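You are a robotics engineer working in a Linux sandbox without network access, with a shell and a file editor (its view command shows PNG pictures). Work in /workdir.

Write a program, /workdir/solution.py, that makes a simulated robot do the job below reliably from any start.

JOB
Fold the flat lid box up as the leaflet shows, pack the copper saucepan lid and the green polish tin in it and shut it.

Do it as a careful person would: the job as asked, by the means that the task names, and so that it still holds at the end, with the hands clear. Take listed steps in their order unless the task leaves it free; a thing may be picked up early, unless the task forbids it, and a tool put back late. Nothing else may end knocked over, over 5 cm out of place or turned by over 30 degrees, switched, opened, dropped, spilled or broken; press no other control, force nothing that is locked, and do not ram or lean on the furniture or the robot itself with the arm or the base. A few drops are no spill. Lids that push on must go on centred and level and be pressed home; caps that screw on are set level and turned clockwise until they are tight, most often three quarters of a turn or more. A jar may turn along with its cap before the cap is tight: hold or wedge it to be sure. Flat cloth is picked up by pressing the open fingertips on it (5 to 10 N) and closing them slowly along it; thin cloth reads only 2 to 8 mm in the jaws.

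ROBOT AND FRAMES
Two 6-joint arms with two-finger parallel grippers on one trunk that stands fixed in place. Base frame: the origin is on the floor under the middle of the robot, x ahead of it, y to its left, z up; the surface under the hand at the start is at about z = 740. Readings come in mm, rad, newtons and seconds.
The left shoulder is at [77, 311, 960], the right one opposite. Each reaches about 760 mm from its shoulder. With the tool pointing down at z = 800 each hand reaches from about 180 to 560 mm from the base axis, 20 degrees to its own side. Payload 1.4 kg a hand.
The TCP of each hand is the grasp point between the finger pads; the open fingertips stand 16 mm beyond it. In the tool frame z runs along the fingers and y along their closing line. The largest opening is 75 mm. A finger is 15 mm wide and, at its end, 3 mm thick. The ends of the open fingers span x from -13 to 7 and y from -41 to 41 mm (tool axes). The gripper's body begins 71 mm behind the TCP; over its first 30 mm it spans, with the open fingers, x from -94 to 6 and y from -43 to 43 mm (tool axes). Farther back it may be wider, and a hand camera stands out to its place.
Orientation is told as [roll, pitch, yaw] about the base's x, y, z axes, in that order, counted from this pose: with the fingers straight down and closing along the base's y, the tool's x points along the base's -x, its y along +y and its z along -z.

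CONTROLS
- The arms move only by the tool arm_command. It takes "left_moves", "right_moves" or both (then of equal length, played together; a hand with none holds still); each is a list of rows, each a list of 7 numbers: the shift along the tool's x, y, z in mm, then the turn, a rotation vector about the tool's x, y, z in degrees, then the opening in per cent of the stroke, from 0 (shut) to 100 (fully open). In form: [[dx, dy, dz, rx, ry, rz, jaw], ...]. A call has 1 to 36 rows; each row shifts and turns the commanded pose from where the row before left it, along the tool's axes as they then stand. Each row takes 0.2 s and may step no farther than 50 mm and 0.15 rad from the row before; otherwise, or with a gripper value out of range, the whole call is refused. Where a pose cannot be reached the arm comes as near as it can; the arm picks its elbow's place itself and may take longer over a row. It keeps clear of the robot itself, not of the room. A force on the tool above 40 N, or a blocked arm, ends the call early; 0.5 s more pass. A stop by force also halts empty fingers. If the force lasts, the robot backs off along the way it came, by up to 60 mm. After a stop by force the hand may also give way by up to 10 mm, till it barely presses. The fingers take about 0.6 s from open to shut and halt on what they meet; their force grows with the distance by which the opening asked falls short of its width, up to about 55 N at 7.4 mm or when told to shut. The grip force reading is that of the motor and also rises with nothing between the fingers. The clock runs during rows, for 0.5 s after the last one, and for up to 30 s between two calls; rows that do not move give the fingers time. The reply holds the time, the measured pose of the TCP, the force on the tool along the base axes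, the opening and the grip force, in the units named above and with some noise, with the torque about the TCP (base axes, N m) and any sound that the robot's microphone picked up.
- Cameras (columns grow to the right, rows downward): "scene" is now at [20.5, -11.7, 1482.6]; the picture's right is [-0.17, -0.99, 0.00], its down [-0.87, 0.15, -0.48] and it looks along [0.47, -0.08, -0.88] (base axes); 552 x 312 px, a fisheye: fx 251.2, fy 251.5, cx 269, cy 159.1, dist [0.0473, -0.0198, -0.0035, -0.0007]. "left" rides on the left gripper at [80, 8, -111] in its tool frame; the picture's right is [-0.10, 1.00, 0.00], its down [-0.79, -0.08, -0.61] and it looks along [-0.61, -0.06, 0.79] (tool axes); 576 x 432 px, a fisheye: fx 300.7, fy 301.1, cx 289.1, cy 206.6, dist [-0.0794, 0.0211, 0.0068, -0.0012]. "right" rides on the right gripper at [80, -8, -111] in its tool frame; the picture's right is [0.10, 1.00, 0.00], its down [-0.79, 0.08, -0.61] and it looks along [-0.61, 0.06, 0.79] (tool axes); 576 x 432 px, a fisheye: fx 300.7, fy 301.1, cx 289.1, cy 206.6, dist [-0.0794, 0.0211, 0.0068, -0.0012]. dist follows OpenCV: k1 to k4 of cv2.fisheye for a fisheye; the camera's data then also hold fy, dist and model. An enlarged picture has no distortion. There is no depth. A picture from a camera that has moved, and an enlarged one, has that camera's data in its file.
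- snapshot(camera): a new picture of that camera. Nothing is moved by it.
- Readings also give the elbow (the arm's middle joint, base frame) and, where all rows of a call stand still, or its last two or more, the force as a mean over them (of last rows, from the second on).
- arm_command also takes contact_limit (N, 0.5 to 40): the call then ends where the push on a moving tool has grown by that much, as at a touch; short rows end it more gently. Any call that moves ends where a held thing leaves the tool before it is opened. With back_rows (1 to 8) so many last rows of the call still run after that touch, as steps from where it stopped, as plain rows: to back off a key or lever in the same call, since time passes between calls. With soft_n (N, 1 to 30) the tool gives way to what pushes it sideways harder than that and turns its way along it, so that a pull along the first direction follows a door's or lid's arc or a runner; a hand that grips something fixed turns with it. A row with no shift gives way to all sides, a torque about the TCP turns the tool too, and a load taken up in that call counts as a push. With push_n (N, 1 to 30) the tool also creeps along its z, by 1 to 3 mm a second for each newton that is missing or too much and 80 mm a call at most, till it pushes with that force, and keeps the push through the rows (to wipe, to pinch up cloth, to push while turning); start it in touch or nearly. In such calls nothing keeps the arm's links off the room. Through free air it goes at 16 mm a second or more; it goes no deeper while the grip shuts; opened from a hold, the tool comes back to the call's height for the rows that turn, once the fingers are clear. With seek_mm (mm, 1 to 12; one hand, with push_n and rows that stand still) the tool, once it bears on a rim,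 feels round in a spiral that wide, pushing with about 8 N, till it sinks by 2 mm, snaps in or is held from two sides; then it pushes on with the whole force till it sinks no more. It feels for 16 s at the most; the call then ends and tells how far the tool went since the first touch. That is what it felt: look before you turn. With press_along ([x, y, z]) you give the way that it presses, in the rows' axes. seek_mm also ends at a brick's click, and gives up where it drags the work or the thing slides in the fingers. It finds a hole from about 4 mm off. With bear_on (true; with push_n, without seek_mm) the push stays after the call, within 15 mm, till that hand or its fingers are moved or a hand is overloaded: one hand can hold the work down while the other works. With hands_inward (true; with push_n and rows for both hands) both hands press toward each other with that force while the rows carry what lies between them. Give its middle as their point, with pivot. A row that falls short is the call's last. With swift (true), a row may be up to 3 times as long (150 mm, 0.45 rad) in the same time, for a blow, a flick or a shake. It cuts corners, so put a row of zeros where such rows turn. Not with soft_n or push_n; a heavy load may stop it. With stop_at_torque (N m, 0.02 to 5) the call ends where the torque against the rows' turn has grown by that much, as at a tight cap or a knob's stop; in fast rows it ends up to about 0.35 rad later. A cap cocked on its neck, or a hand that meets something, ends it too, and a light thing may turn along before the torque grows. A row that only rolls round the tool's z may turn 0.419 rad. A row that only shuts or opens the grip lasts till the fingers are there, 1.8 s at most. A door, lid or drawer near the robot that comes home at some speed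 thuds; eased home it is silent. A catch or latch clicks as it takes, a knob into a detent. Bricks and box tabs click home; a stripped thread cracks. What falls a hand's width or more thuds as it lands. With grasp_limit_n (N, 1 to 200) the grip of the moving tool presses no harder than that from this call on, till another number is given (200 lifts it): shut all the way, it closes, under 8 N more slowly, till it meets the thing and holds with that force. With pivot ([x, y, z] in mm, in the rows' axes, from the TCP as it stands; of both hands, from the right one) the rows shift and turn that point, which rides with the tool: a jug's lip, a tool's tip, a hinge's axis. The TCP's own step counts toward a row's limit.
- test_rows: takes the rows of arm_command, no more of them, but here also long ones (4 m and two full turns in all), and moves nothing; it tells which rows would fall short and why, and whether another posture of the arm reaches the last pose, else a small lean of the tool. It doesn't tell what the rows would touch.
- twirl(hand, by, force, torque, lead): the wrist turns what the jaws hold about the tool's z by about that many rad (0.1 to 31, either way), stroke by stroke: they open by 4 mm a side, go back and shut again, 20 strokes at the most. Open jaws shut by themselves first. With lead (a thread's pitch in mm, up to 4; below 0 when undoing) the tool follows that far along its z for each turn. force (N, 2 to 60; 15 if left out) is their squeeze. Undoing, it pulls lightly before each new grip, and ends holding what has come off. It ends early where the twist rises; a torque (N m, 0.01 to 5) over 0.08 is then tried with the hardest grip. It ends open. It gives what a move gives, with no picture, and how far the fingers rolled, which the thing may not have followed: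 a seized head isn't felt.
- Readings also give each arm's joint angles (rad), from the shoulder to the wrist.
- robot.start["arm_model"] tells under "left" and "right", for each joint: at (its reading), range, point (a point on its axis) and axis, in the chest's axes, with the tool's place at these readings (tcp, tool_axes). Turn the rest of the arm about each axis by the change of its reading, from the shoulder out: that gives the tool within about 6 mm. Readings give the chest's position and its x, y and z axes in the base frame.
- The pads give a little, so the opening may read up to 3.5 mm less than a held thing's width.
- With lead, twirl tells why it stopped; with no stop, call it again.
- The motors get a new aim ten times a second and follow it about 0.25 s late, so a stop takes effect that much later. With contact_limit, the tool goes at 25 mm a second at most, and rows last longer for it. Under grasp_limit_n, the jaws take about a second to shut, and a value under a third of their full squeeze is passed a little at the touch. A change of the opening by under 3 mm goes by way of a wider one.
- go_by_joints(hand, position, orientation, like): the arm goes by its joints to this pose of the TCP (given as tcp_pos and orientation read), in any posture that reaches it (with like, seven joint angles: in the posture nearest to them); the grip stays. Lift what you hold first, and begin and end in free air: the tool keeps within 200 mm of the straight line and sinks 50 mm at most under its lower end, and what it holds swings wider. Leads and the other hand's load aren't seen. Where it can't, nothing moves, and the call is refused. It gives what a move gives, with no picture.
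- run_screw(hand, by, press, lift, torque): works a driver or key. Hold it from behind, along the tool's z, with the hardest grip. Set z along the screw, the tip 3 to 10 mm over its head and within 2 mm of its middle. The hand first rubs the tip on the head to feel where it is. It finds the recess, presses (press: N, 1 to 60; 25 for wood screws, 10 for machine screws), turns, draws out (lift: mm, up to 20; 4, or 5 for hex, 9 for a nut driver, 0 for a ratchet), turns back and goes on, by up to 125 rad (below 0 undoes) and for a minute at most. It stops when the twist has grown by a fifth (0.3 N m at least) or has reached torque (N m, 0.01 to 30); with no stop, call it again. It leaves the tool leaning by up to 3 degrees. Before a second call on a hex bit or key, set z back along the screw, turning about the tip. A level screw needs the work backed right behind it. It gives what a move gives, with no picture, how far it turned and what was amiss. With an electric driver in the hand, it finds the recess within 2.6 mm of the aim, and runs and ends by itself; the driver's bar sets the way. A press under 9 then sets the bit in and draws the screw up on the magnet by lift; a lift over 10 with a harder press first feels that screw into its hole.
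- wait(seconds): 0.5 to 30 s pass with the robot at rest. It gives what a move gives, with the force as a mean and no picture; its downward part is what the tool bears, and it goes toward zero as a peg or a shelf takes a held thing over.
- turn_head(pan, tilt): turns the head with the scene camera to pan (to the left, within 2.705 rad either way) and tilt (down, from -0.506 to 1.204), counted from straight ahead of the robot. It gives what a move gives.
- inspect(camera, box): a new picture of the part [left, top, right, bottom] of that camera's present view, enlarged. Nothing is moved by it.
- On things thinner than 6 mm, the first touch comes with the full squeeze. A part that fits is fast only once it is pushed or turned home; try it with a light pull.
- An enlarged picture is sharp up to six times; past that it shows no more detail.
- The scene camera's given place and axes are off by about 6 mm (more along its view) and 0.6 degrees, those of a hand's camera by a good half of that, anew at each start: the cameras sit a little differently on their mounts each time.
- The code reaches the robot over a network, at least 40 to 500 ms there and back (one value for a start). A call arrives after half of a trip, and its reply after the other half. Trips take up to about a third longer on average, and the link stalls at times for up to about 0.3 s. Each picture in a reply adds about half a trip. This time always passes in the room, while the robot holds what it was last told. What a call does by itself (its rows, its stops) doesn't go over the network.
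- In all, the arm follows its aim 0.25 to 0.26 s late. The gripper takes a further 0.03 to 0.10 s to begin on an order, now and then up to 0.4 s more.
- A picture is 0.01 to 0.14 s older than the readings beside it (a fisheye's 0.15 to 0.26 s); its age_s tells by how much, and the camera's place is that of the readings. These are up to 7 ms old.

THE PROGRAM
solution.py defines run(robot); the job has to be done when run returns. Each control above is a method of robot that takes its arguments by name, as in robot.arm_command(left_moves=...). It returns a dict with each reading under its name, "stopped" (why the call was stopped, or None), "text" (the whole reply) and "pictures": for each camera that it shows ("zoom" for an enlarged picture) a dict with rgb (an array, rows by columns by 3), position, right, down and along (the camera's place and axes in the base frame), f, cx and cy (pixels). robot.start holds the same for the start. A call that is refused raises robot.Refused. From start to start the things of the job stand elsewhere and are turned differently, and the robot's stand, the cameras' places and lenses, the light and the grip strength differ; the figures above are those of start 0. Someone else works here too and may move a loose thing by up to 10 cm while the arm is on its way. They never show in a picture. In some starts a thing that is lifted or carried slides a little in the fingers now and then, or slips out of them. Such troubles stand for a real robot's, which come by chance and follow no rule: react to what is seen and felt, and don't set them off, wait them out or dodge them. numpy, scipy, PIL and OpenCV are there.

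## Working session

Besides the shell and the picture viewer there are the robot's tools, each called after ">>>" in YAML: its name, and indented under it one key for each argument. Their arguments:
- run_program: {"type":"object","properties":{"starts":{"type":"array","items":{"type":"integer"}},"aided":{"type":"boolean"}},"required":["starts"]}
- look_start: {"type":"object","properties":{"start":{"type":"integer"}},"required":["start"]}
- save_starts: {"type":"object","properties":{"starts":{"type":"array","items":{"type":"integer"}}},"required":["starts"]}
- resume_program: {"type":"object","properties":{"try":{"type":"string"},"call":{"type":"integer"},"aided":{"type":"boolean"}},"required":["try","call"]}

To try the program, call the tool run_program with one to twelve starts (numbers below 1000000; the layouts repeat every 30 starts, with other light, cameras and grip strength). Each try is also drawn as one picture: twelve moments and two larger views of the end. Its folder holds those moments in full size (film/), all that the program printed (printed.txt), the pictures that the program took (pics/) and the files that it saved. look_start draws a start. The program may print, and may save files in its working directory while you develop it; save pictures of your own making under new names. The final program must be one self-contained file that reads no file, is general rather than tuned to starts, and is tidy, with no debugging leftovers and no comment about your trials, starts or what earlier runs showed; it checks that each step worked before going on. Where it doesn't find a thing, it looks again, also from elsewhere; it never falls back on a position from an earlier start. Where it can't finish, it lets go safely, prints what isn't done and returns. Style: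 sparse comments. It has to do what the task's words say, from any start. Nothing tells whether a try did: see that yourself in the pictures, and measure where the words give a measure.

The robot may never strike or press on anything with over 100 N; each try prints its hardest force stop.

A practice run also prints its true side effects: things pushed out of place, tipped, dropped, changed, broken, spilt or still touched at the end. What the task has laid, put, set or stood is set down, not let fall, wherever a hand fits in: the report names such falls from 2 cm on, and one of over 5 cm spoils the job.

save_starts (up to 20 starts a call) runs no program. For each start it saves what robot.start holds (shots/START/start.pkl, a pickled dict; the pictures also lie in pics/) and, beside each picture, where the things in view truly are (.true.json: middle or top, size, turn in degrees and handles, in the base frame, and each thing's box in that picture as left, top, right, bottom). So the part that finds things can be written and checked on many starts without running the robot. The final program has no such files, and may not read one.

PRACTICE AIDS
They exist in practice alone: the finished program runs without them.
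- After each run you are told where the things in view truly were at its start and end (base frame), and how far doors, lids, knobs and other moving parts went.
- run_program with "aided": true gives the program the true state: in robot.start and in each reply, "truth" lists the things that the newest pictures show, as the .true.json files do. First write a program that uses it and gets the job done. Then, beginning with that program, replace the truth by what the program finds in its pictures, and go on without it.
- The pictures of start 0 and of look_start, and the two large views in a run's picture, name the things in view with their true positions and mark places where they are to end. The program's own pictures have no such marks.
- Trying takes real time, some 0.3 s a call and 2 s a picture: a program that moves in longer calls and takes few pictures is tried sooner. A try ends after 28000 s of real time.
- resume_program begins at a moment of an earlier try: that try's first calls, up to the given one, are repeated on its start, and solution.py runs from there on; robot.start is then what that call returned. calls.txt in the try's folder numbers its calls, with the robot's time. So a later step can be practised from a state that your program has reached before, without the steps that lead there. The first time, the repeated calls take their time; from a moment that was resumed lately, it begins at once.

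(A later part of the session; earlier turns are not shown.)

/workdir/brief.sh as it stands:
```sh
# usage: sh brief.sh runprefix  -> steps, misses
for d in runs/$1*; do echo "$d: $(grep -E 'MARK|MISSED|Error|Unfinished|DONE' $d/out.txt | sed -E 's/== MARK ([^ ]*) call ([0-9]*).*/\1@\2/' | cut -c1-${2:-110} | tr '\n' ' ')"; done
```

```bash
cd /workdir && sh brief.sh 054
```

```text
runs/054_start13: left_eye0@21 right_eye0@37 MISSED sides right hand out of reach, approached as far as the arm can: row 4 (row 4: joint 4 at its end (1 is sides0@65 MISSED sides right hand out of reach, approached as far as the arm can: row 4 (row 4: joint 4 at its end (1 is sides1@87 sides2@102 sides3@140 sides4@155 front_ears0@182 back_ears0@199 front_wall0@227 inner_wall0@254 inner_wall1@290 inner_wall2@316 inner_wall3@342 <run_path>.Unfinished: inner wall end@342 
runs/054_start15: left_eye0@21 right_eye0@37 sides0@71 sides1@105 sides2@159 front_ears0@193 back_ears0@238 front_wall0@266 inner_wall0@293 tabs0@302 tabs1@318 tabs2@334 tabs3@350 <run_path>.Unfinished: tabs end@350 
runs/054_start2: left_eye0@21 right_eye0@37 sides0@71 MISSED sides the right hand holds 0.0 mm sides1@82 sides2@126 front_ears0@143 back_ears0@160 front_wall0@188 inner_wall0@214 tabs0@223 tabs1@239 tabs2@255 tabs3@271 <run_path>.Unfinished: tabs end@271 
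runs/054_start20: left_eye0@21 right_eye0@37 sides0@64 sides1@91 sides2@135 front_ears0@152 back_ears0@169 front_wall0@197 inner_wall0@224 inner_wall1@257 inner_wall2@290 inner_wall3@323 <run_path>.Unfinished: inner wall end@323 
runs/054_start21: left_eye0@21 right_eye0@37 sides0@73 sides1@111 front_ears0@128 back_ears0@145 front_wall0@163 inner_wall0@191 tabs0@200 tabs1@216 back_ears_again0@234 lid0@251 wing+0@272 wing-0@293 flap0@313 saucepan_lid0@336 polish_tin0@352 shut0@375 end@375 
runs/054_start6: left_eye0@21 right_eye0@37 sides0@74 MISSED sides stopped in row 7 (right hand): the force on the tool passed its limit at 53 N (the readings are f sides1@108 MISSED sides stopped in row 4 (right hand): the force on the tool passed its limit at 40 N (the readings are f sides2@120 sides3@147 sides4@162 front_ears0@189 back_ears0@206 front_wall0@234 front_wall1@262 front_wall2@280 front_wall3@298 <run_path>.Unfinished: front wall end@298 
```

View /workdir/runs/054_start21/film.png

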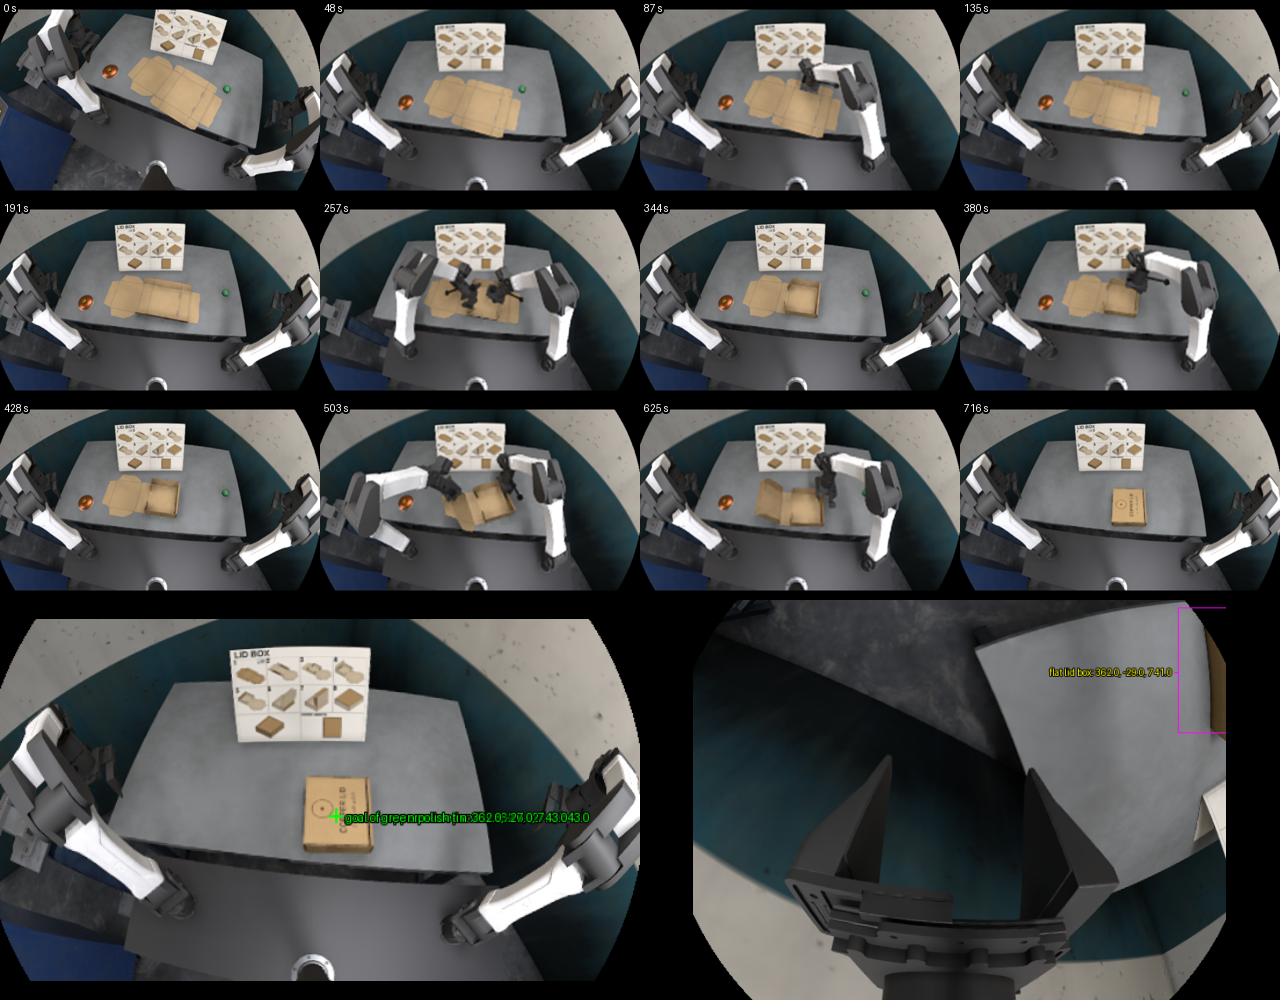

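```bash
cd /workdir && cat > seg.sh <<'E'
# usage: sh seg.sh rundir from to [width]
awk -v a=$2 -v b=$3 '{n=$1+0; if ($1=="!") n=$2+0; if (n>0) cur=n; if (cur>=a && cur<=b) print}' runs/$1/out.txt | cut -c1-${4:-230}
E
sh seg.sh 054_start21 145 216
```

```text
148 take_side l at [-112.2 29.1 93.9] o50.0 g0 err [2 -1 -0] F [-3 3 0]  |
150 take_side l at [-109.4 30.9 24.1] o2.2 g55 err [1 -1 0] F [-4 1 5]  | 408,-4,1 y-5 S-=73
151 raise_front r at [ 14.1 -193.6 93.1] o74.9 g0 err [1 2 2] F [1 -2 1]  | 409,-4,1
152 raise_front l at [-108.7 30.2 53.3] o2.2 g55 err [-1 0 -1] F [0 -0 -4] r at [ 17 -195.8 35.6] o74.9 g0 err [1 1 1] F [-1 -0 3]  | 406,-2,17 t7 S-=67 FE+=76
153 raise_front r at [ 16.3 -196.6 34 ] o74.9 g0 err [2 1 2] F [0 1 2]  |
154 raise_front r at [ 16.4 -168.8 34.3] o75.0 g0 err [0 0 -1] F [4 -2 -4]  | 406,0,16
155 raise_front l at [-112.5 31.2 21.6] o2.2 g55 err [14 -15 12] F [-6 6 26]  | 407,-1,0 t0 S-=74 FW=5 WT=2 IW=2
156 raise_front r at [10.4 -98.8 70 ] o75.0 g1 err [1 -5 -4] F [-5 -5 2]  | 410,3,4 y-3 t2 S-=76 FW=45
157 raise_front r at [12.1 -52.4 69.7] o75.0 g0 err [0 -6 -3] F [-5 -6 2]  | 411,3,0 t0 S-=74 S+=73 FE-=90 FE+=90 FW=90
158 raise_front r at [12.1 -57.4 67.2] o75.0 g0 err [1 -4 -1] F [3 -2 0]  | 411,2,0 FE-=88 FE+=87 FW=84
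159 raise_front r at [11.3 -59.7 64.4] o75.0 g1 err [0 -4 -2] F [3 0 0]  | FE-=86 FE+=86 FW=81
160 raise_front r at [ 6.7 -146.5 124.6] o74.9 g0 err [-0 3 -3] F [1 -0 -3]  | FE-=75 FE+=77 FW=43
161 leave_side l at [-119.8 28.8 92 ] o50.4 g0 err [-0 -2 -2] F [1 0 -4]  | 412,-1,0 y-4 S-=73 FE+=76
== MARK front_wall0 call 163 time 297.8 | 412,-1,0 y-4 t0 
>> inner wall 0
plan [411.6  -3.   -3.7] -> [411.6  -3.   -3.7] 18 None
166 take_side l at [-113 29.3 94 ] o49.9 g0 err [1 -1 0] F [-3 1 3]  |
168 take_side l at [-109.8 29.9 23.6] o2.2 g55 err [1 0 -0] F [-3 2 2]  | 415,-1,1 FW=42
169 roll_front l at [-110.6 31.2 21.5] o2.2 g56 err [17 -16 12] F [-1 -2 12]  | 414,-1,1
170 roll_front r at [ 20.7 -203.6 122.7] o0.0 g43 err [3 1 3] F [1 -0 1]  | 414,-1,0
171 roll_front r at [ 18.6 -192.9 66.9] o0.0 g43 err [1 2 2] F [1 -1 1]  |
172 roll_front r at [15.7 -88 96.9] o0.0 g42 err [1 -2 -1] F [-7 -4 -0]  | 416,2,0 y-3 S+=72 FE-=89 FE+=89 FW=88 WT=3 IW=2
173 roll_front l at [-104.9 30.9 21.8] o2.2 g55 err [ 8 -13 9] F [-3 2 13]  | S-=90 FE-=90
174 roll_front r at [14.6 -53.7 73.6] o0.0 g42 err [-1 0 5] F [-7 -6 6]  | S+=76 FE+=106 FW=90 WT=52 IW=13
175 roll_front r at [14.5 -53.1 72 ] o0.0 g42 err [-2 1 5] F [-6 -5 6]  | S+=77 FE+=108 WT=55
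176 roll_front r at [14.6 -84.4 72.7] o74.9 g0 err [-1 7 4] F [-7 -5 4]  | 416,3,0 S+=80 FE+=104 FW=89 WT=60 IW=11
177 roll_front r at [15.3 -87.5 45.2] o75.0 g1 err [1 15 6] F [1 3 6]  | S+=91 FE-=89 FE+=94 FW=87 WT=93 IW=19
178 roll_front r at [15.1 -89.5 40.9] o75.0 g1 err [1 16 5] F [5 5 7]  | FE+=93 WT=91 IW=28
179 leave_side l at [-109.8 28.6 92.2] o50.0 g0 err [1 -0 -2] F [0 -0 -3]  | 416,2,0 FE+=90 IW=29
180 roll_front r at [14.3 -58.8 33.1] o55.2 g0 err [-1 0 3] F [4 1 3] gap54 | 416,-3,0 S+=90 FE-=91 FE+=91 BE-=75 FW=89 WT=96 IW=24
181 roll_front r at [14.2 -71.4 26.8] o33.4 g2 err [-1 4 3] F [5 4 4]  | 416,3,0 FW=90 WT=98 IW=44
   ! 182 stopped in row 2 (right hand): the held thing left the tool; the commanded pose is now the measured one
   ! 183 stopped in row 2 (right hand): the held thing left the tool; the commanded pose is now the measured one
184 roll_front r at [15.2 -79.5 24.6] o19.4 g6 err [-1 5 3] F [-4 -1 4]  | 416,5,0 y-4 S-=89 S+=89 FE-=90 FE+=90 FW=89 WT=90 IW=73
185 roll_front r at [15.6 -80 23.9] o17.2 g23 err [-1 6 4] F [5 4 7]  | 416,4,0 BE+=76 WT=84 IW=82
186 seat_tabs r at [15.7 -80.8 23.2] o17.2 g16 err [-1 7 5] F [4 3 10]  | WT=83 IW=83
187 seat_tabs r at [13.3 -82.3 14.6] o17.9 g16 err [-5 14 17] F [1 3 27]  | IW=84
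188 seat_tabs r at [12.1 -81.1 12.5] o23.4 g17 err [-9 4 18] F [3 2 27] gap55 | S-=88 FE-=92 FE+=92 FW=90 WT=76 IW=93
189 seat_tabs r at [17.1 -90.5 92 ] o49.7 g0 err [1 -0 -3] F [2 1 -2]  | 416,6,0 S-=89 FE-=90 FE+=90 WT=79 IW=100
== MARK inner_wall0 call 191 time 344.0 | 416,6,0 y-4 t0 
>> tabs 0
plan [415.6   4.   -3.7] -> [415.6   4.   -3.7] 18 None
194 lock_front r at [-1.5 -82.2 99.3] o0.0 g38 err [-2 -1 -1] F [-5 -6 0]  |
   ! 196 heard: click, click | heard: click, click
196 lock_front r at [-0.5 -82.3 58.6] o0.0 g38 err [3 0 5] F [-4 -2 11]  | WT=80 IW=99
197 lock_front r at [-3.7 -83.6 54.6] o0.0 g38 err [8 3 13] F [1 1 28]  | 416,6,1 WT=81 IW=98
198 lock_front r at [-0.7 -81.6 98 ] o0.0 g38 err [-1 -1 -2] F [-3 -2 -2]  |
== MARK tabs0 call 200 time 359.6 | 416,6,1 y-4 t0 
>> tabs 1
plan [415.6   4.   -3.7] -> [415.6   4.   -3.7] 18 None
203 lock_front r at [ 0.2 -85.2 94 ] o49.9 g0 err [0 -2 -0] F [-5 -4 0]  |
205 lock_front r at [ 2.6 -83.6 18.7] o49.9 g0 err [3 -0 1] F [-0 -1 2]  |
206 seat_tabs r at [ 1.7 -82.1 17.3] o9.1 g14 err [2 -0 -1] F [5 4 2]  | 416,5,0 WT=82 IW=99
207 seat_tabs r at [ 1.4 -84.4 7.1] o9.2 g15 err [-1 7 9] F [1 1 18]  | 416,6,0 WT=83 IW=98
208 seat_tabs r at [-0.7 -84.5 5.6] o16.1 g19 err [-4 0 10] F [-0 -5 19]  | 418,11,0 IW=97
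209 seat_tabs r at [-1.3 -89.6 92.1] o49.6 g0 err [-1 -2 -3] F [-1 -0 -3]  | 417,11,1 IW=96
210 lock_front r at [-1.5 -87.9 98 ] o0.0 g40 err [-1 -2 -2] F [7 4 -0]  |
212 lock_front r at [-0.5 -83.6 58.1] o0.0 g40 err [3 -1 5] F [-5 -3 10]  |
213 lock_front r at [-3.8 -85.1 54 ] o0.0 g40 err [8 1 13] F [1 0 28]  |
214 lock_front r at [-0.4 -81.9 97.2] o0.0 g40 err [-0 -1 -3] F [3 4 -1]  |
== MARK tabs1 call 216 time 389.9 | 417,11,1 y-4 t0 
>> back ears again 0
plan [416.6   9.   -3.7] -> [416.6   9.   -3.7] 18 None
```

```bash
cd /workdir && sh seg.sh 054_start2 203 239; echo; sh seg.sh 054_start15 285 318
```

```text
203 roll_front r at [20.9 -86.2 38.9] o74.9 g1 err [2 11 2] F [-0 3 7]  | y2 FE+=89 WT=87 IW=31
204 leave_side l at [-109.9 30.4 91.8] o49.8 g0 err [-2 -1 -2] F [3 -2 -3]  | 411,-133,0
205 roll_front r at [18.7 -60.7 31.6] o57.3 g22 err [-0 -4 2] F [5 0 4] gap54 | 411,-136,0 y3 S-=88 S+=88 FW=87 WT=84 IW=30
206 roll_front r at [19.3 -72.2 22.9] o33.4 g2 err [0 -1 -1] F [5 1 -1]  | 412,-131,4 y2 t2 S-=87 S+=87 FW=88 WT=47 IW=103
207 roll_front r at [19.5 -81 21.6] o19.8 g2 err [1 4 -0] F [4 3 2]  | 412,-125,0 t0 FE-=90 FE+=90 BE-=72 BE+=74 FW=89 WT=58 IW=105
208 roll_front r at [19.4 -83.2 20.5] o14.1 g6 err [1 3 1] F [-3 0 2]  | 412,-126,0 S-=88 S+=88 FW=90 WT=62 IW=110
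209 seat_tabs r at [19.4 -86.1 19.4] o8.6 g29 err [1 3 1] F [-0 1 5]  | 412,-126,2 t1 WT=68 IW=112
210 seat_tabs r at [16 -86.7 14.3] o8.6 g30 err [-4 5 14] F [-2 0 29]  | WT=69 IW=111
211 seat_tabs r at [16.3 -85.8 11.9] o15.4 g19 err [-5 -3 15] F [3 -1 25] gap44 | 412,-126,0 t0 WT=72 IW=108
212 seat_tabs r at [21.4 -89.8 89.9] o49.9 g0 err [3 -1 -5] F [1 1 -2]  | WT=69 IW=109
== MARK inner_wall0 call 214 time 419.9 | 412,-126,0 y2 t0 S-=88 FE-=90 FE+=90 FW=90 WT=69 IW=109
>> tabs 0
plan [ 416.7 -119.9    2.3] -> [ 416.7 -119.9    2.3] 18 None
217 lock_front r at [ 1.2 -81.3 99.6] o0.0 g45 err [1 -0 -0] F [2 -0 2]  |
219 lock_front r at [ 0 -81.5 58.7] o0.0 g46 err [3 -1 4] F [-1 -0 10]  | WT=70
220 lock_front r at [-3.7 -81.4 54.5] o0.0 g45 err [9 -1 11] F [2 1 27]  |
221 lock_front r at [-0 -82 97.1] o0.0 g46 err [-0 -1 -3] F [-1 1 -3]  |
== MARK tabs0 call 223 time 435.2 | 412,-126,0 y2 t0 S-=88 FE-=90 FE+=90 FW=90 WT=70 IW=109
>> tabs 1
plan [ 416.7 -119.9    2.3] -> [ 416.7 -119.9    2.3] 18 None
226 lock_front r at [-0.8 -83.7 93.3] o49.6 g0 err [-1 -0 -1] F [-5 -1 -1]  |
228 lock_front r at [ 1 -82.5 15 ] o49.6 g0 err [1 1 -3] F [-5 -1 2]  |
229 seat_tabs r at [ 0.3 -83.7 14.9] o9.0 g16 err [1 1 -3] F [1 -0 0]  | 413,-124,1 IW=110
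230 seat_tabs r at [-0.2 -84.9 9.5] o9.0 g17 err [-1 3 8] F [-0 1 19]  | WT=71 IW=109
231 seat_tabs r at [-0.8 -84.8 7.7] o15.4 g19 err [-3 -2 10] F [3 -2 20]  | 412,-120,0 WT=73 IW=107
232 seat_tabs r at [ 0 -88 93.1] o49.6 g0 err [0 1 -2] F [0 0 -3]  | WT=72
233 lock_front r at [-0.1 -87.4 97.5] o0.0 g45 err [0 -0 -2] F [7 1 0]  |
235 lock_front r at [ 0.9 -81.3 57.3] o0.0 g46 err [4 -0 3] F [-1 -1 12]  | S-=89 S+=89 WT=78 IW=101
   ! 236 heard: click, click | heard: click, click
236 lock_front r at [-2.7 -82.1 53.7] o0.0 g46 err [10 -1 10] F [0 0 26]  | WT=80 IW=99
237 lock_front r at [ 0.9 -83.2 97 ] o0.0 g46 err [1 -2 -3] F [-3 1 -3]  | 412,-120,1
== MARK tabs1 call 239 time 466.9 | 412,-120,1 y2 t0 FE-=90 FW=90 WT=80 IW=99
>> tabs 2
plan [ 416.7 -113.9    2.3] -> [ 416.7 -113.9    2.3] 18 None

   ! 285 stopped in row 2 (right hand): the held thing left the tool; the commanded pose is now the measured one
286 roll_front r at [18.1 -78.8 22.3] o20.4 g4 err [-0 2 0] F [-3 -1 0]  | S-=89 S+=89 FE-=90 FE+=90 FW=89 WT=90 IW=72
287 roll_front r at [18.5 -80.3 21.9] o17.4 g17 err [-0 4 2] F [5 3 4]  | 448,-103,0 WT=82 IW=85
288 seat_tabs r at [18.7 -81.2 21.4] o17.1 g16 err [-0 5 3] F [5 2 6]  |
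289 seat_tabs r at [16.2 -82.9 16.2] o17.4 g17 err [-5 10 16] F [0 -0 26]  | WT=81 IW=86
290 seat_tabs r at [15.5 -82.4 12.4] o21.3 g17 err [-8 -0 16] F [2 0 23] gap54 | S-=88 S+=88 FE-=91 FE+=91 FW=90 WT=72 IW=100
291 seat_tabs r at [17.8 -91.3 91.6] o50.1 g0 err [-1 -2 -3] F [-2 -0 -3]  | 449,-100,0 FE-=90 FE+=90 BE-=73 WT=75 IW=104
== MARK inner_wall0 call 293 time 556.9 | 449,-100,0 y-14 t0 FE-=90 FW=90 WT=75 IW=104
>> tabs 0
plan [ 437.6 -100.3  -14. ] -> [ 437.6 -100.3  -14. ] 18 None
296 lock_front r at [-0.8 -82.5 99.7] o0.0 g42 err [-1 -2 -0] F [-6 -4 -0]  |
   ! 298 heard: click, click | heard: click, click
298 lock_front r at [-1.2 -82.5 58.9] o0.0 g42 err [2 -0 5] F [4 2 10]  | S-=89 S+=89 WT=80 IW=99
299 lock_front r at [-3.5 -84 55.8] o0.0 g41 err [8 1 12] F [-3 -0 25]  | 449,-100,1
300 lock_front r at [-0.8 -81.9 99.4] o0.0 g42 err [-1 -1 -1] F [-1 -1 -2]  |
== MARK tabs0 call 302 time 571.5 | 449,-100,1 y-14 t0 FE-=90 FW=90 WT=80 IW=99
>> tabs 1
plan [ 437.6 -100.3  -14. ] -> [ 437.6 -100.3  -14. ] 18 None
305 lock_front r at [-0.2 -82.8 95.7] o49.8 g0 err [-0 0 2] F [-5 -1 -0]  |
307 lock_front r at [-0.1 -83.7 21.3] o49.8 g0 err [-0 -0 3] F [-0 1 2]  |
308 seat_tabs r at [-0.1 -83.8 18.8] o9.0 g19 err [-0 -1 1] F [0 1 2]  | WT=81 IW=100
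309 seat_tabs r at [-0.5 -84.9 13.2] o9.0 g19 err [-3 5 12] F [-1 -0 23]  |
310 seat_tabs r at [-2.3 -85.1 12.4] o16.0 g20 err [-7 -6 15] F [3 -2 21]  | 449,-100,0 IW=99
311 seat_tabs r at [ 1.1 -85.4 92.2] o50.1 g0 err [1 -1 -3] F [-1 -0 -2]  | 449,-99,0 IW=98
312 lock_front r at [-0.3 -84.4 99.4] o0.0 g41 err [-1 -2 -1] F [5 2 -1]  |
314 lock_front r at [ 0.3 -82.8 58.6] o0.0 g41 err [3 -1 4] F [2 2 11]  |
315 lock_front r at [-1.8 -83.9 56.1] o0.0 g42 err [10 1 13] F [-1 0 25]  |
316 lock_front r at [ 0.9 -82.8 99.1] o0.0 g42 err [1 -2 -1] F [1 0 -3]  | 449,-99,1
== MARK tabs1 call 318 time 602.2 | 449,-99,1 y-14 t0 FE-=90 FW=90 WT=81 IW=98
>> tabs 2
plan [437.6 -99.3 -14. ] -> [437.6 -99.3 -14. ] 18 None
```

```bash
cd /workdir && sh seg.sh 054_start13 208 254 190; echo; sh seg.sh 054_start20 180 212 190
```

```text
212 take_side l at [-115.2 30.8 95.7] o49.7 g0 err [-1 1 2] F [1 -0 2]  |
214 take_side l at [-109 29.4 25.8] o2.2 g54 err [-1 -1 2] F [-0 0 0]  | S-=74
215 raise_front r at [ 21.2 -194.3 94.8] o75.0 g0 err [1 0 4] F [-8 3 1]  |
216 raise_front l at [-107.9 29.1 52.5] o2.2 g53 err [-2 0 -2] F [0 1 -3] r at [ 22.2 -195.3 37.4] o75.0 g0 err [0 1 3] F [-6 3 2]  | 418,-16,15 t6 S-=68
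217 raise_front r at [ 22 -195.7 32.9] o75.0 g0 err [0 1 3] F [-8 3 2]  | 418,-16,16
218 raise_front r at [ 22.5 -169.7 34.5] o75.0 g0 err [1 -1 -0] F [-5 1 1]  | 418,-13,15 FW=2
219 raise_front l at [-109.3 30.5 23.3] o2.2 g53 err [12 -18 16] F [-3 3 21]  | 419,-14,1 t0 S-=74 FW=4 WT=2 IW=2
220 raise_front r at [ 11.7 -106.9 67.5] o75.0 g0 err [4 -9 -7] F [-3 -4 -0]  | 423,-4,1 y12 t1 FW=39 WT=4 IW=3
221 raise_front r at [11.9 -58.3 72 ] o75.0 g0 err [2 -8 0] F [-6 -5 1]  | 424,-4,0 t0 S+=74 FE-=88 FE+=88 FW=84
222 raise_front r at [ 9.8 -63.9 66.5] o75.0 g0 err [2 -7 -1] F [6 -2 -0]  | FE-=85 FE+=85 FW=77
223 raise_front r at [ 9.8 -64.4 66.4] o75.0 g0 err [2 -6 -0] F [-0 -2 -2]  | 424,-5,1 FW=76
224 raise_front r at [ 3.6 -155.4 127 ] o75.0 g0 err [-0 -1 -0] F [-3 0 -2]  | 424,-5,0 FE-=75 FE+=76 FW=39
225 leave_side l at [-118.8 27.9 93.3] o50.2 g0 err [0 -0 -1] F [-0 0 -3]  | 425,-8,1 y11 S-=73
== MARK front_wall0 call 227 time 433.5 | 425,-8,1 y11 t0 
>> inner wall 0
plan [424.9 -24.5  10.8] -> [424.9 -24.5  10.8] 13 None
230 take_side l at [-115.5 29.6 94.1] o49.9 g0 err [-1 -0 0] F [-3 5 -0]  |
232 take_side l at [-109.2 27.7 25.4] o2.2 g53 err [-1 -2 1] F [-2 1 3]  | S-=74 FE-=74
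233 roll_front l at [-108.4 30.7 23.6] o2.2 g53 err [12 -22 16] F [-3 -2 16]  | 424,-9,0
234 roll_front r at [ 21.6 -206.2 122.8] o0.0 g38 err [0 -2 3] F [-11 3 -0]  |
235 roll_front r at [ 22.1 -196 68.3] o0.0 g38 err [1 -2 3] F [-3 -0 3]  |
236 roll_front r at [20.5 -85.8 97.6] o0.0 g38 err [1 -4 0] F [4 -2 -1]  | 425,-8,0 S+=73 FE-=89 FE+=89 FW=88 WT=4 IW=3
237 roll_front l at [-102.2 29.7 24.4] o2.2 g53 err [ 7 -20 14] F [-2 2 17]  | 426,-8,0 S-=90 FE-=90 FW=89
238 roll_front r at [19.3 -48.6 77 ] o0.0 g38 err [0 1 9] F [-9 -3 6]  | S+=77 FE+=105 FW=90 WT=51 IW=14
239 roll_front r at [19.4 -47.9 74.6] o0.0 g38 err [1 3 10] F [1 -0 7]  | S+=78 FE+=106 WT=55
240 roll_front r at [19.9 -80.5 75.3] o75.0 g0 err [0 5 7] F [-4 -1 4]  | S+=81 FE+=101 FW=89 WT=60 IW=12
241 roll_front r at [20.2 -84.8 46.2] o75.0 g0 err [1 12 7] F [8 4 5]  | S+=90 FE-=89 FE+=89 FW=84 WT=89 IW=24
242 roll_front r at [19.9 -85.9 41.6] o75.0 g0 err [2 13 6] F [5 5 5]  | FW=85 WT=86 IW=34
243 leave_side l at [-110.2 30.4 93 ] o49.5 g0 err [-2 -1 -1] F [-1 0 -3]  | 426,-9,0 BE+=77
244 roll_front r at [19.7 -57.1 34.1] o55.2 g0 err [-0 -2 4] F [9 1 2] gap54 | 426,-13,0 S-=89 S+=89 FE-=93 FE+=93 FW=90 WT=90 IW=29
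245 roll_front r at [19.2 -71.6 29.2] o33.7 g3 err [-0 2 5] F [5 1 4]  | 425,-5,0 S-=90 S+=90 FE-=90 FE+=90 BE-=74 WT=97 IW=42
   ! 246 stopped in row 2 (right hand): the held thing left the tool; the commanded pose is now the measured one
247 roll_front r at [18.5 -78.6 24.3] o20.9 g6 err [0 4 2] F [9 4 6]  | 426,-3,0 FW=89 WT=96 IW=65
248 roll_front r at [19.3 -80.1 24 ] o17.6 g26 err [0 5 4] F [1 0 5]  | 425,-3,0 S-=89 S+=89 WT=85 IW=80
249 seat_tabs r at [19.2 -80.6 23.5] o17.8 g16 err [0 7 6] F [5 3 8]  |
250 seat_tabs r at [16.1 -81.5 16.7] o17.8 g17 err [-3 10 21] F [2 1 28]  | IW=81
251 seat_tabs r at [15.5 -79.4 15.1] o23.8 g18 err [-6 3 22] F [4 0 30] gap43 | FE-=91 FE+=91 FW=90 WT=79 IW=86
252 seat_tabs r at [17.3 -77.4 93.7] o49.7 g0 err [1 -2 -1] F [4 1 -1]  | 430,-15,0 S-=79 S+=80 FE-=78 FE+=80 FW=51 WT=53 IW=52
== MARK inner_wall0 call 254 time 482.0 | 430,-15,0 y11 t0 
>> inner wall 1
plan [429.9 -31.5  10.8] -> [430. -32.   8.] 18 ['left', -1]

182 take_side l at [-113.8 28.5 94 ] o49.9 g0 err [0 -1 0] F [-1 0 1]  |
184 take_side l at [-107.7 28.1 24.4] o2.0 g58 err [1 -3 0] F [-4 2 2]  | 448,-44,1 S-=73
185 raise_front r at [ 15.6 -193 91.1] o74.7 g0 err [-3 -0 -0] F [-0 -1 1]  | 448,-45,0 S-=74
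186 raise_front l at [-106 28.7 51.9] o2.0 g58 err [-0 -1 -2] F [-0 -1 -4] r at [ 19.3 -196.2 33.7] o74.7 g0 err [-3 -1 -1] F [-4 0 2]  | 445,-42,16 t6 S-=68
187 raise_front r at [ 21.7 -196.2 32.6] o74.7 g0 err [-3 -2 -1] F [-5 2 1]  |
188 raise_front r at [ 19.4 -167.8 31.4] o74.7 g0 err [-2 -3 -4] F [2 -1 -2]  | t7
189 raise_front l at [-108.8 30.4 21.9] o2.0 g58 err [16 -15 15] F [-3 2 20]  | 445,-41,0 t0 S-=74 FW=3
190 raise_front r at [15 -99.3 67.6] o74.9 g1 err [-1 -8 -7] F [-6 -4 1]  | 448,-37,2 y-6 t1 S-=75 FW=43 WT=2
191 raise_front r at [14.8 -52.6 69.5] o74.8 g2 err [-2 -8 -3] F [-8 -6 2]  | 449,-37,0 t0 S-=74 S+=75 FE-=89 FE+=89 FW=88
192 raise_front r at [15.7 -57 66.6] o74.8 g1 err [-3 -6 -2] F [-0 -2 3]  | FE-=88 FE+=88 FW=84
193 raise_front r at [15.9 -60.3 65 ] o74.8 g1 err [-4 -7 -2] F [-6 -3 0]  | 449,-37,1 FE-=86 FE+=86 FW=80
194 raise_front r at [ 12.5 -150.6 125 ] o74.7 g0 err [-1 -1 -2] F [-1 -0 -2]  | 449,-37,0 FE-=77 FE+=77 FW=44
195 leave_side l at [-115.3 26.8 92.4] o49.8 g0 err [-0 -1 -2] F [-0 -1 -3]  | 449,-39,1 y-7 FW=43
== MARK front_wall0 call 197 time 415.4 | 449,-39,1 y-7 t0 
>> inner wall 0
plan [449.3 -42.   -7.6] -> [449.3 -42.   -7.6] 18 None
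200 take_side l at [-114.5 30.7 96.2] o49.9 g0 err [-0 1 2] F [-3 2 1]  |
202 take_side l at [-107.7 31 25.2] o2.0 g58 err [-1 -1 1] F [-3 1 4]  | 448,-41,1 S-=73 FE-=76
203 roll_front l at [-108.8 32.3 23.1] o2.0 g58 err [17 -17 16] F [-2 -1 16]  | 448,-41,0
204 roll_front r at [ 17.9 -203.8 121.8] o0.0 g43 err [-3 -1 2] F [2 -1 1]  |
205 roll_front r at [ 18 -196.4 66 ] o0.0 g43 err [-3 -3 1] F [-7 -0 2]  |
206 roll_front r at [16.9 -86.9 96.8] o0.0 g43 err [-3 -6 -1] F [-6 -3 1]  | 449,-40,0 S+=74 FE-=89 FE+=89 FW=88 WT=3 IW=3
207 roll_front l at [-102.3 31.3 24.4] o2.0 g58 err [ 9 -15 13] F [-3 1 18]  | S-=90 FE-=90
208 roll_front r at [16.5 -50.6 72.2] o0.0 g43 err [-4 -1 4] F [-5 -4 4]  | S+=78 FE+=106 FW=90 WT=56 IW=13
209 roll_front r at [16.8 -50.1 71.4] o0.0 g42 err [-7 -2 3] F [-7 -6 5]  | S+=79 WT=57
210 roll_front r at [17.5 -80.4 71.4] o75.0 g0 err [-3 5 3] F [-5 -3 3]  | S+=82 FE+=103 WT=63 IW=11
211 roll_front r at [18.1 -85.2 42.9] o75.0 g1 err [-2 12 4] F [-4 2 6]  | S+=91 FE-=89 FE+=90 FW=87 WT=93 IW=22
212 roll_front r at [18 -85.9 39.2] o75.0 g0 err [-4 11 4] F [-6 1 4]  | S+=90 FE-=90 FW=88 WT=96 IW=24
```

```bash
cd /workdir && sh seg.sh 054_start6 206 234 190; echo; sh seg.sh 054_start2 171 203 190
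```

```text
209 take_side l at [-109.4 31 92.6] o49.6 g0 err [-1 1 -1] F [-0 -1 1]  |
211 take_side l at [-104.4 30.3 24.2] o2.0 g60 err [1 0 0] F [-3 4 1]  | 400,-125,1 S-=87
212 shift_by_side l at [-104.5 30.8 25.2] o2.0 g60 err [1 -0 -1] F [1 -2 -1]  | 400,-126,1
213 shift_by_side l at [-103.5 31.7 25.5] o2.0 g60 err [-1 -1 -1] F [2 -3 -2]  | 414,-62,1 y8
214 leave_side l at [-110.4 34.9 92.5] o50.2 g0 err [-1 2 -2] F [1 -0 -4]  | 415,-62,1 S-=75
plan [411.8 -66.5   8.2] -> [411.8 -66.5   8.2] 12 None
219 take_side l at [-115.1 30.8 92 ] o50.0 g0 err [-1 1 -2] F [0 1 2]  |
221 take_side l at [-109.1 29.5 23.8] o2.0 g60 err [-1 1 -0] F [-2 4 2]  | 415,-61,1 S-=73
222 raise_front r at [ 18 -197.4 84.4] o75.0 g0 err [-2 -2 -7] F [-10 4 2]  |
223 raise_front l at [-107.6 28.7 52.2] o2.0 g60 err [-1 3 -2] F [-1 -0 -4] r at [ 17.1 -199.3 30.1] o74.9 g0 err [-4 -1 -4] F [2 -2 4]  | 413,-58,16 t7 S-=67
224 raise_front r at [ 22.3 -199.8 31.1] o75.0 g0 err [-3 -2 -6] F [-6 3 1]  |
225 raise_front r at [ 21.1 -180.1 29 ] o74.8 g0 err [-0 -12 -6] F [ 7 -12 9]  |
226 raise_front l at [-111.2 30.5 21.9] o2.0 g60 err [10 -21 16] F [-1 -2 13]  | 415,-61,0 t0 S-=74
227 raise_front r at [ 19.8 -158.9 39.1] o75.0 g0 err [17 -49 -35] F [ 6 -21 4]  | 415,-37,0 y15 WT=8 IW=9
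228 raise_front r at [ 18.1 -123.7 57.1] o75.0 g0 err [15 -57 -15] F [ 3 -15 23]  | 416,-33,0 y17 WT=6 IW=62
229 raise_front r at [-3.1 -43.6 71.4] o75.0 g0 err [-3 -3 -9] F [6 -0 -2]  | 421,-46,0 y12 S-=73 IW=53
230 raise_front r at [ 5.3 -54.8 69.6] o75.0 g0 err [-2 -2 -6] F [-5 -0 1]  |
231 raise_front r at [ -0.1 -160 118.7] o75.0 g0 err [-1 -2 -9] F [-5 1 -2]  |
232 leave_side l at [-119 26 92] o50.2 g0 err [2 2 -2] F [0 -2 -4]  | 421,-49,1 y11
== MARK front_wall0 call 234 time 455.7 | 421,-49,1 y11 t0 FE-=76 IW=53
>> front wall 1
plan [417.8 -53.5  11.2] -> [410. -64.   8.] 14 ['right', 1]

173 take_side l at [-114 30.7 94.1] o49.9 g0 err [0 1 0] F [-2 4 0]  |
175 take_side l at [-106.7 29.6 25.5] o1.9 g59 err [0 -0 1] F [-3 5 2]  | 405,-137,1 S-=74
176 raise_front r at [ 19.9 -196.3 89.5] o74.7 g0 err [-0 -2 -2] F [-7 4 2]  | 406,-137,1
177 raise_front l at [-106.8 29.8 51.4] o1.9 g59 err [-1 1 -3] F [1 1 -2] r at [ 21.7 -196.8 33.8] o74.7 g0 err [-0 -1 -0] F [-6 2 3]  | 404,-136,15 t6 S-=68
178 raise_front r at [ 21.3 -195.7 32.8] o74.7 g0 err [-1 -1 -1] F [2 -1 1]  |
179 raise_front r at [ 19.8 -171.9 30.5] o74.9 g0 err [1 -2 -4] F [5 -6 -3]  | 404,-132,14 y1 FW=2
180 raise_front l at [-108.2 32.6 22.4] o1.9 g59 err [13 -19 18] F [-2 3 20]  | 405,-134,0 t0 S-=74 FW=4 WT=2
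181 raise_front r at [ 9.9 -110 63.2] o75.0 g1 err [ 4 -12 -11] F [4 -6 -2]  | 411,-124,1 y5 FW=37 WT=6 IW=2
182 raise_front r at [12.4 -60 66.3] o74.9 g1 err [ 3 -10 -5] F [8 -6 -0]  | 411,-125,0 S+=76 FE-=87 FE+=88 FW=83 WT=4
183 raise_front r at [10.8 -63.4 65.7] o74.9 g2 err [4 -7 -5] F [-0 -2 -1]  | 411,-125,1 FE-=86 FE+=86 FW=80
184 raise_front r at [11.6 -64.9 65.1] o74.9 g1 err [6 -7 -5] F [4 -1 -0]  | y4 FW=78
185 raise_front r at [ 4.1 -150.5 123.6] o74.7 g0 err [1 2 -4] F [-1 1 -2]  | 412,-128,0 S-=73 FE-=77 FE+=78 FW=41
186 leave_side l at [-116.8 27.6 93.8] o50.1 g0 err [1 -2 -0] F [2 -2 -3]  | 411,-132,0 y2
== MARK front_wall0 call 188 time 372.5 | 411,-132,0 y2 t0 S-=73 FE-=77 FE+=78 FW=41 WT=4
>> inner wall 0
plan [ 415.7 -125.9    2.3] -> [ 415.7 -125.9    2.3] 18 None
191 take_side l at [-113.3 31.7 94.9] o49.9 g0 err [1 2 1] F [-2 2 1]  |
193 take_side l at [-107.7 30.8 25.6] o1.9 g59 err [0 -0 2] F [-2 1 1]  | 411,-133,1 S-=74 FE-=76 FW=40
194 roll_front l at [-107.9 32.4 22.7] o1.9 g59 err [13 -21 18] F [-2 -1 17]  | 410,-133,0
195 roll_front r at [ 22.6 -204.6 118.1] o0.0 g46 err [2 -2 -2] F [-8 4 -0]  | 410,-134,0
196 roll_front r at [ 22.8 -196.1 64.7] o0.0 g45 err [3 -3 -0] F [-0 -0 2]  | 411,-134,0
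197 roll_front r at [20.6 -84.6 93.5] o0.0 g45 err [1 -3 -4] F [7 -3 -2]  | 411,-133,0 S+=74 FE-=90 FE+=90 FW=90 WT=7 IW=3
198 roll_front l at [-102.1 32.3 23.5] o1.9 g59 err [ 7 -19 16] F [-2 2 16]  | S-=90
199 roll_front r at [20.5 -51.3 71.5] o0.0 g45 err [0 -3 2] F [-0 -3 7]  | S+=78 FE+=105 WT=54 IW=14
200 roll_front r at [20.4 -50.8 70.9] o0.0 g45 err [1 -4 1] F [0 -4 6]  | FE+=106 WT=55
201 roll_front r at [19.5 -79.8 70.5] o74.7 g1 err [1 7 1] F [7 2 3]  | 411,-132,0 y3 S+=82 FE+=102 FW=89 WT=62 IW=12
202 roll_front r at [19.6 -85.8 42.8] o74.9 g2 err [1 11 2] F [1 4 7]  | S+=90 FE-=89 FE+=91 FW=85 WT=89 IW=23
203 roll_front r at [20.9 -86.2 38.9] o74.9 g1 err [2 11 2] F [-0 3 7]  | y2 FE+=89 WT=87 IW=31
```

```bash
cd /workdir; echo; sh seg.sh 054_start6 75 122 200 | cut -c1-330; grep MISSED runs/054_start13/out.txt | cut -c1-400
```

```text
77 take_side r at [106.8 -30.6 90.7] o50.0 g0 err [-2 -1 -3] F [-9 -0 -0]  |
79 take_side r at [102.5 -31.6 22.2] o2.0 g58 err [1 -2 -2] F [5 1 0]  | 369,-117,1 S+=89
80 shift_by_side r at [102 -31.1 22.3] o2.0 g58 err [1 -1 -4] F [6 1 -2]  | S+=88
81 shift_by_side r at [102 -29.3 24.7] o2.0 g58 err [-1 -2 -1] F [-7 -1 1]  | 383,-109,2 y11 t1
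82 leave_side r at [106.7 -27.2 90 ] o50.0 g0 err [-3 -0 -4] F [1 -0 -3]  | 383,-109,1 t0 S+=78
plan [ 379.8 -113.5   11.2] -> [ 379.8 -113.5   11.2] 18 None
87 prise r at [-126.4 -47.2 76.6] o73.0 g0 err [-0 -2 -4] F [1 1 1]  |
89 prise r at [-125.7 -49.4 6.3] o73.0 g0 err [0 -4 -5] F [-0 0 4]  |
90 prise r at [-133 -51.2 -1.4] o72.5 g0 err [10 -9 3] F [7 4 39]  |
91 prise r at [-134.6 -50.8 -2.1] o64.6 g8 err [ 5 -10 2] F [-2 4 36]  | 382,-110,1
92 prise r at [-119.4 -49 8.3] o48.2 g0 err [-6 -11 3] F [-2 2 22]  | 381,-110,0
93 prise r at [-132.3 -49.9 2.5] o75.0 g0 err [-7 -6 -3] F [-0 1 7]  | 383,-110,0
94 prise r at [-138.6 -51.9 -1.8] o75.0 g0 err [ 5 -11 3] F [1 3 35]  |
95 prise r at [-135.5 -51.7 -2 ] o67.9 g8 err [ 4 -11 2] F [-3 7 36]  | 382,-111,1
96 prise r at [-117.9 -48.8 9.9] o47.8 g0 err [-10 -12 4] F [-2 1 16]  | 381,-111,0
97 prise r at [-132.5 -49.2 2.9] o74.9 g0 err [-7 -6 -3] F [-0 1 4]  | 383,-111,1
98 prise r at [-127.7 -42.2 75.6] o75.0 g0 err [-2 1 -5] F [1 -0 -3]  | 383,-111,0
99 fold_side r at [-129.9 -42.4 86.1] o75.0 g0 err [-1 -2 -4] F [1 2 2]  |
101 fold_side l at [9 23.2 92.4] o0.0 g45 err [-1 1 -1] F [-4 7 1] gap56 |
102 pin l at [7 25 4.4] o0.0 g46 err [ 9 -31 29] F [-3 7 28]  | 384,-113,0
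   ! 103 stopped in row 7 (right hand): the force on the tool passed its limit at 53 N (the readings are from after the stop); the commanded pose is now the measured one
MISSED sides stopped in row 7 (right hand): the force on the tool passed its limit at 53 N (the readings are from after the stop); the commanded pose is now the measured one
104 back_off l at [10 20.6 11 ] o19.0 g0 err [1 -1 1] F [-2 3 0] r at [-130.6 -43 10.2] o74.8 g0 err [-0 -0 -0] F [-1 -4 20]  | 384,-115,0
105 back_off l at [9.8 54.8 38.1] o19.0 g0 err [-0 3 -5] F [1 -5 -1] r at [-140.6 -61.4 48.6] o75.0 g0 err [-2 -1 -2] F [0 1 -3]  | 384,-115,1
106 back_off l at [7.6 67.2 94.3] o19.0 g0 err [-2 2 -5] F [-1 -0 -3] r at [-144.6 -66.7 108.2] o75.0 g0 err [-1 0 -4] F [-0 -0 -3]  |
== MARK sides1 call 108 time 191.9 | 384,-115,1 y11 t0 
>> sides 2
plan [ 380.8 -119.5   11.2] -> [ 380.8 -119.5   11.2] 18 None
{'s': -1, 'hand': 'right', 'flat': True, 'roll': 12, 'lean': 4, 'yaw': 90}
plan [ 380.8 -119.5   11.2] -> [ 380.8 -119.5   11.2] 18 None
111 prise r at [-128.9 -45.4 80.2] o75.0 g0 err [-3 -0 -1] F [4 1 0]  |
113 prise r at [-128.2 -45 9.2] o75.0 g0 err [-2 -0 -2] F [-1 1 3]  |
114 prise r at [-133.4 -46.2 -0.3] o74.5 g0 err [10 -4 4] F [6 3 28]  |
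   ! 115 stopped in row 4 (right hand): the force on the tool passed its limit at 40 N (the readings are from after the stop); the commanded pose is now the measured one
MISSED sides stopped in row 4 (right hand): the force on the tool passed its limit at 40 N (the readings are from after the stop); the commanded pose is now the measured one
116 back_off r at [-122.4 -44.7 3.4] o74.5 g0 err [7 0 1] F [2 1 16]  | 383,-116,1
117 back_off r at [-129 -48.9 43.9] o74.8 g0 err [-4 -1 -4] F [-0 2 -3]  |
118 back_off r at [-131.4 -51.8 104.1] o74.8 g0 err [-2 -2 -5] F [1 -1 -2]  |
== MARK sides2 call 120 time 213.6 | 383,-116,1 y11 t0 
>> sides 3
plan [ 379.8 -120.5   11.2] -> [ 379.8 -120.5   11.2] 17 None
{'s': -1, 'hand': 'right', 'flat': True, 'roll': 12, 'lean': 4, 'yaw': 90}
plan [ 379.8 -120.5   11.2] -> [ 379.8 -120.5   11.2] 17 None
MISSED sides right hand out of reach, approached as far as the arm can: row 4 (row 4: joint 4 at its end (1 is at the shoulder); short by 3.0 mm and 0.052 rad)
MISSED sides right hand out of reach, approached as far as the arm can: row 4 (row 4: joint 4 at its end (1 is at the shoulder); short by 4.0 mm and 0.105 rad)
```

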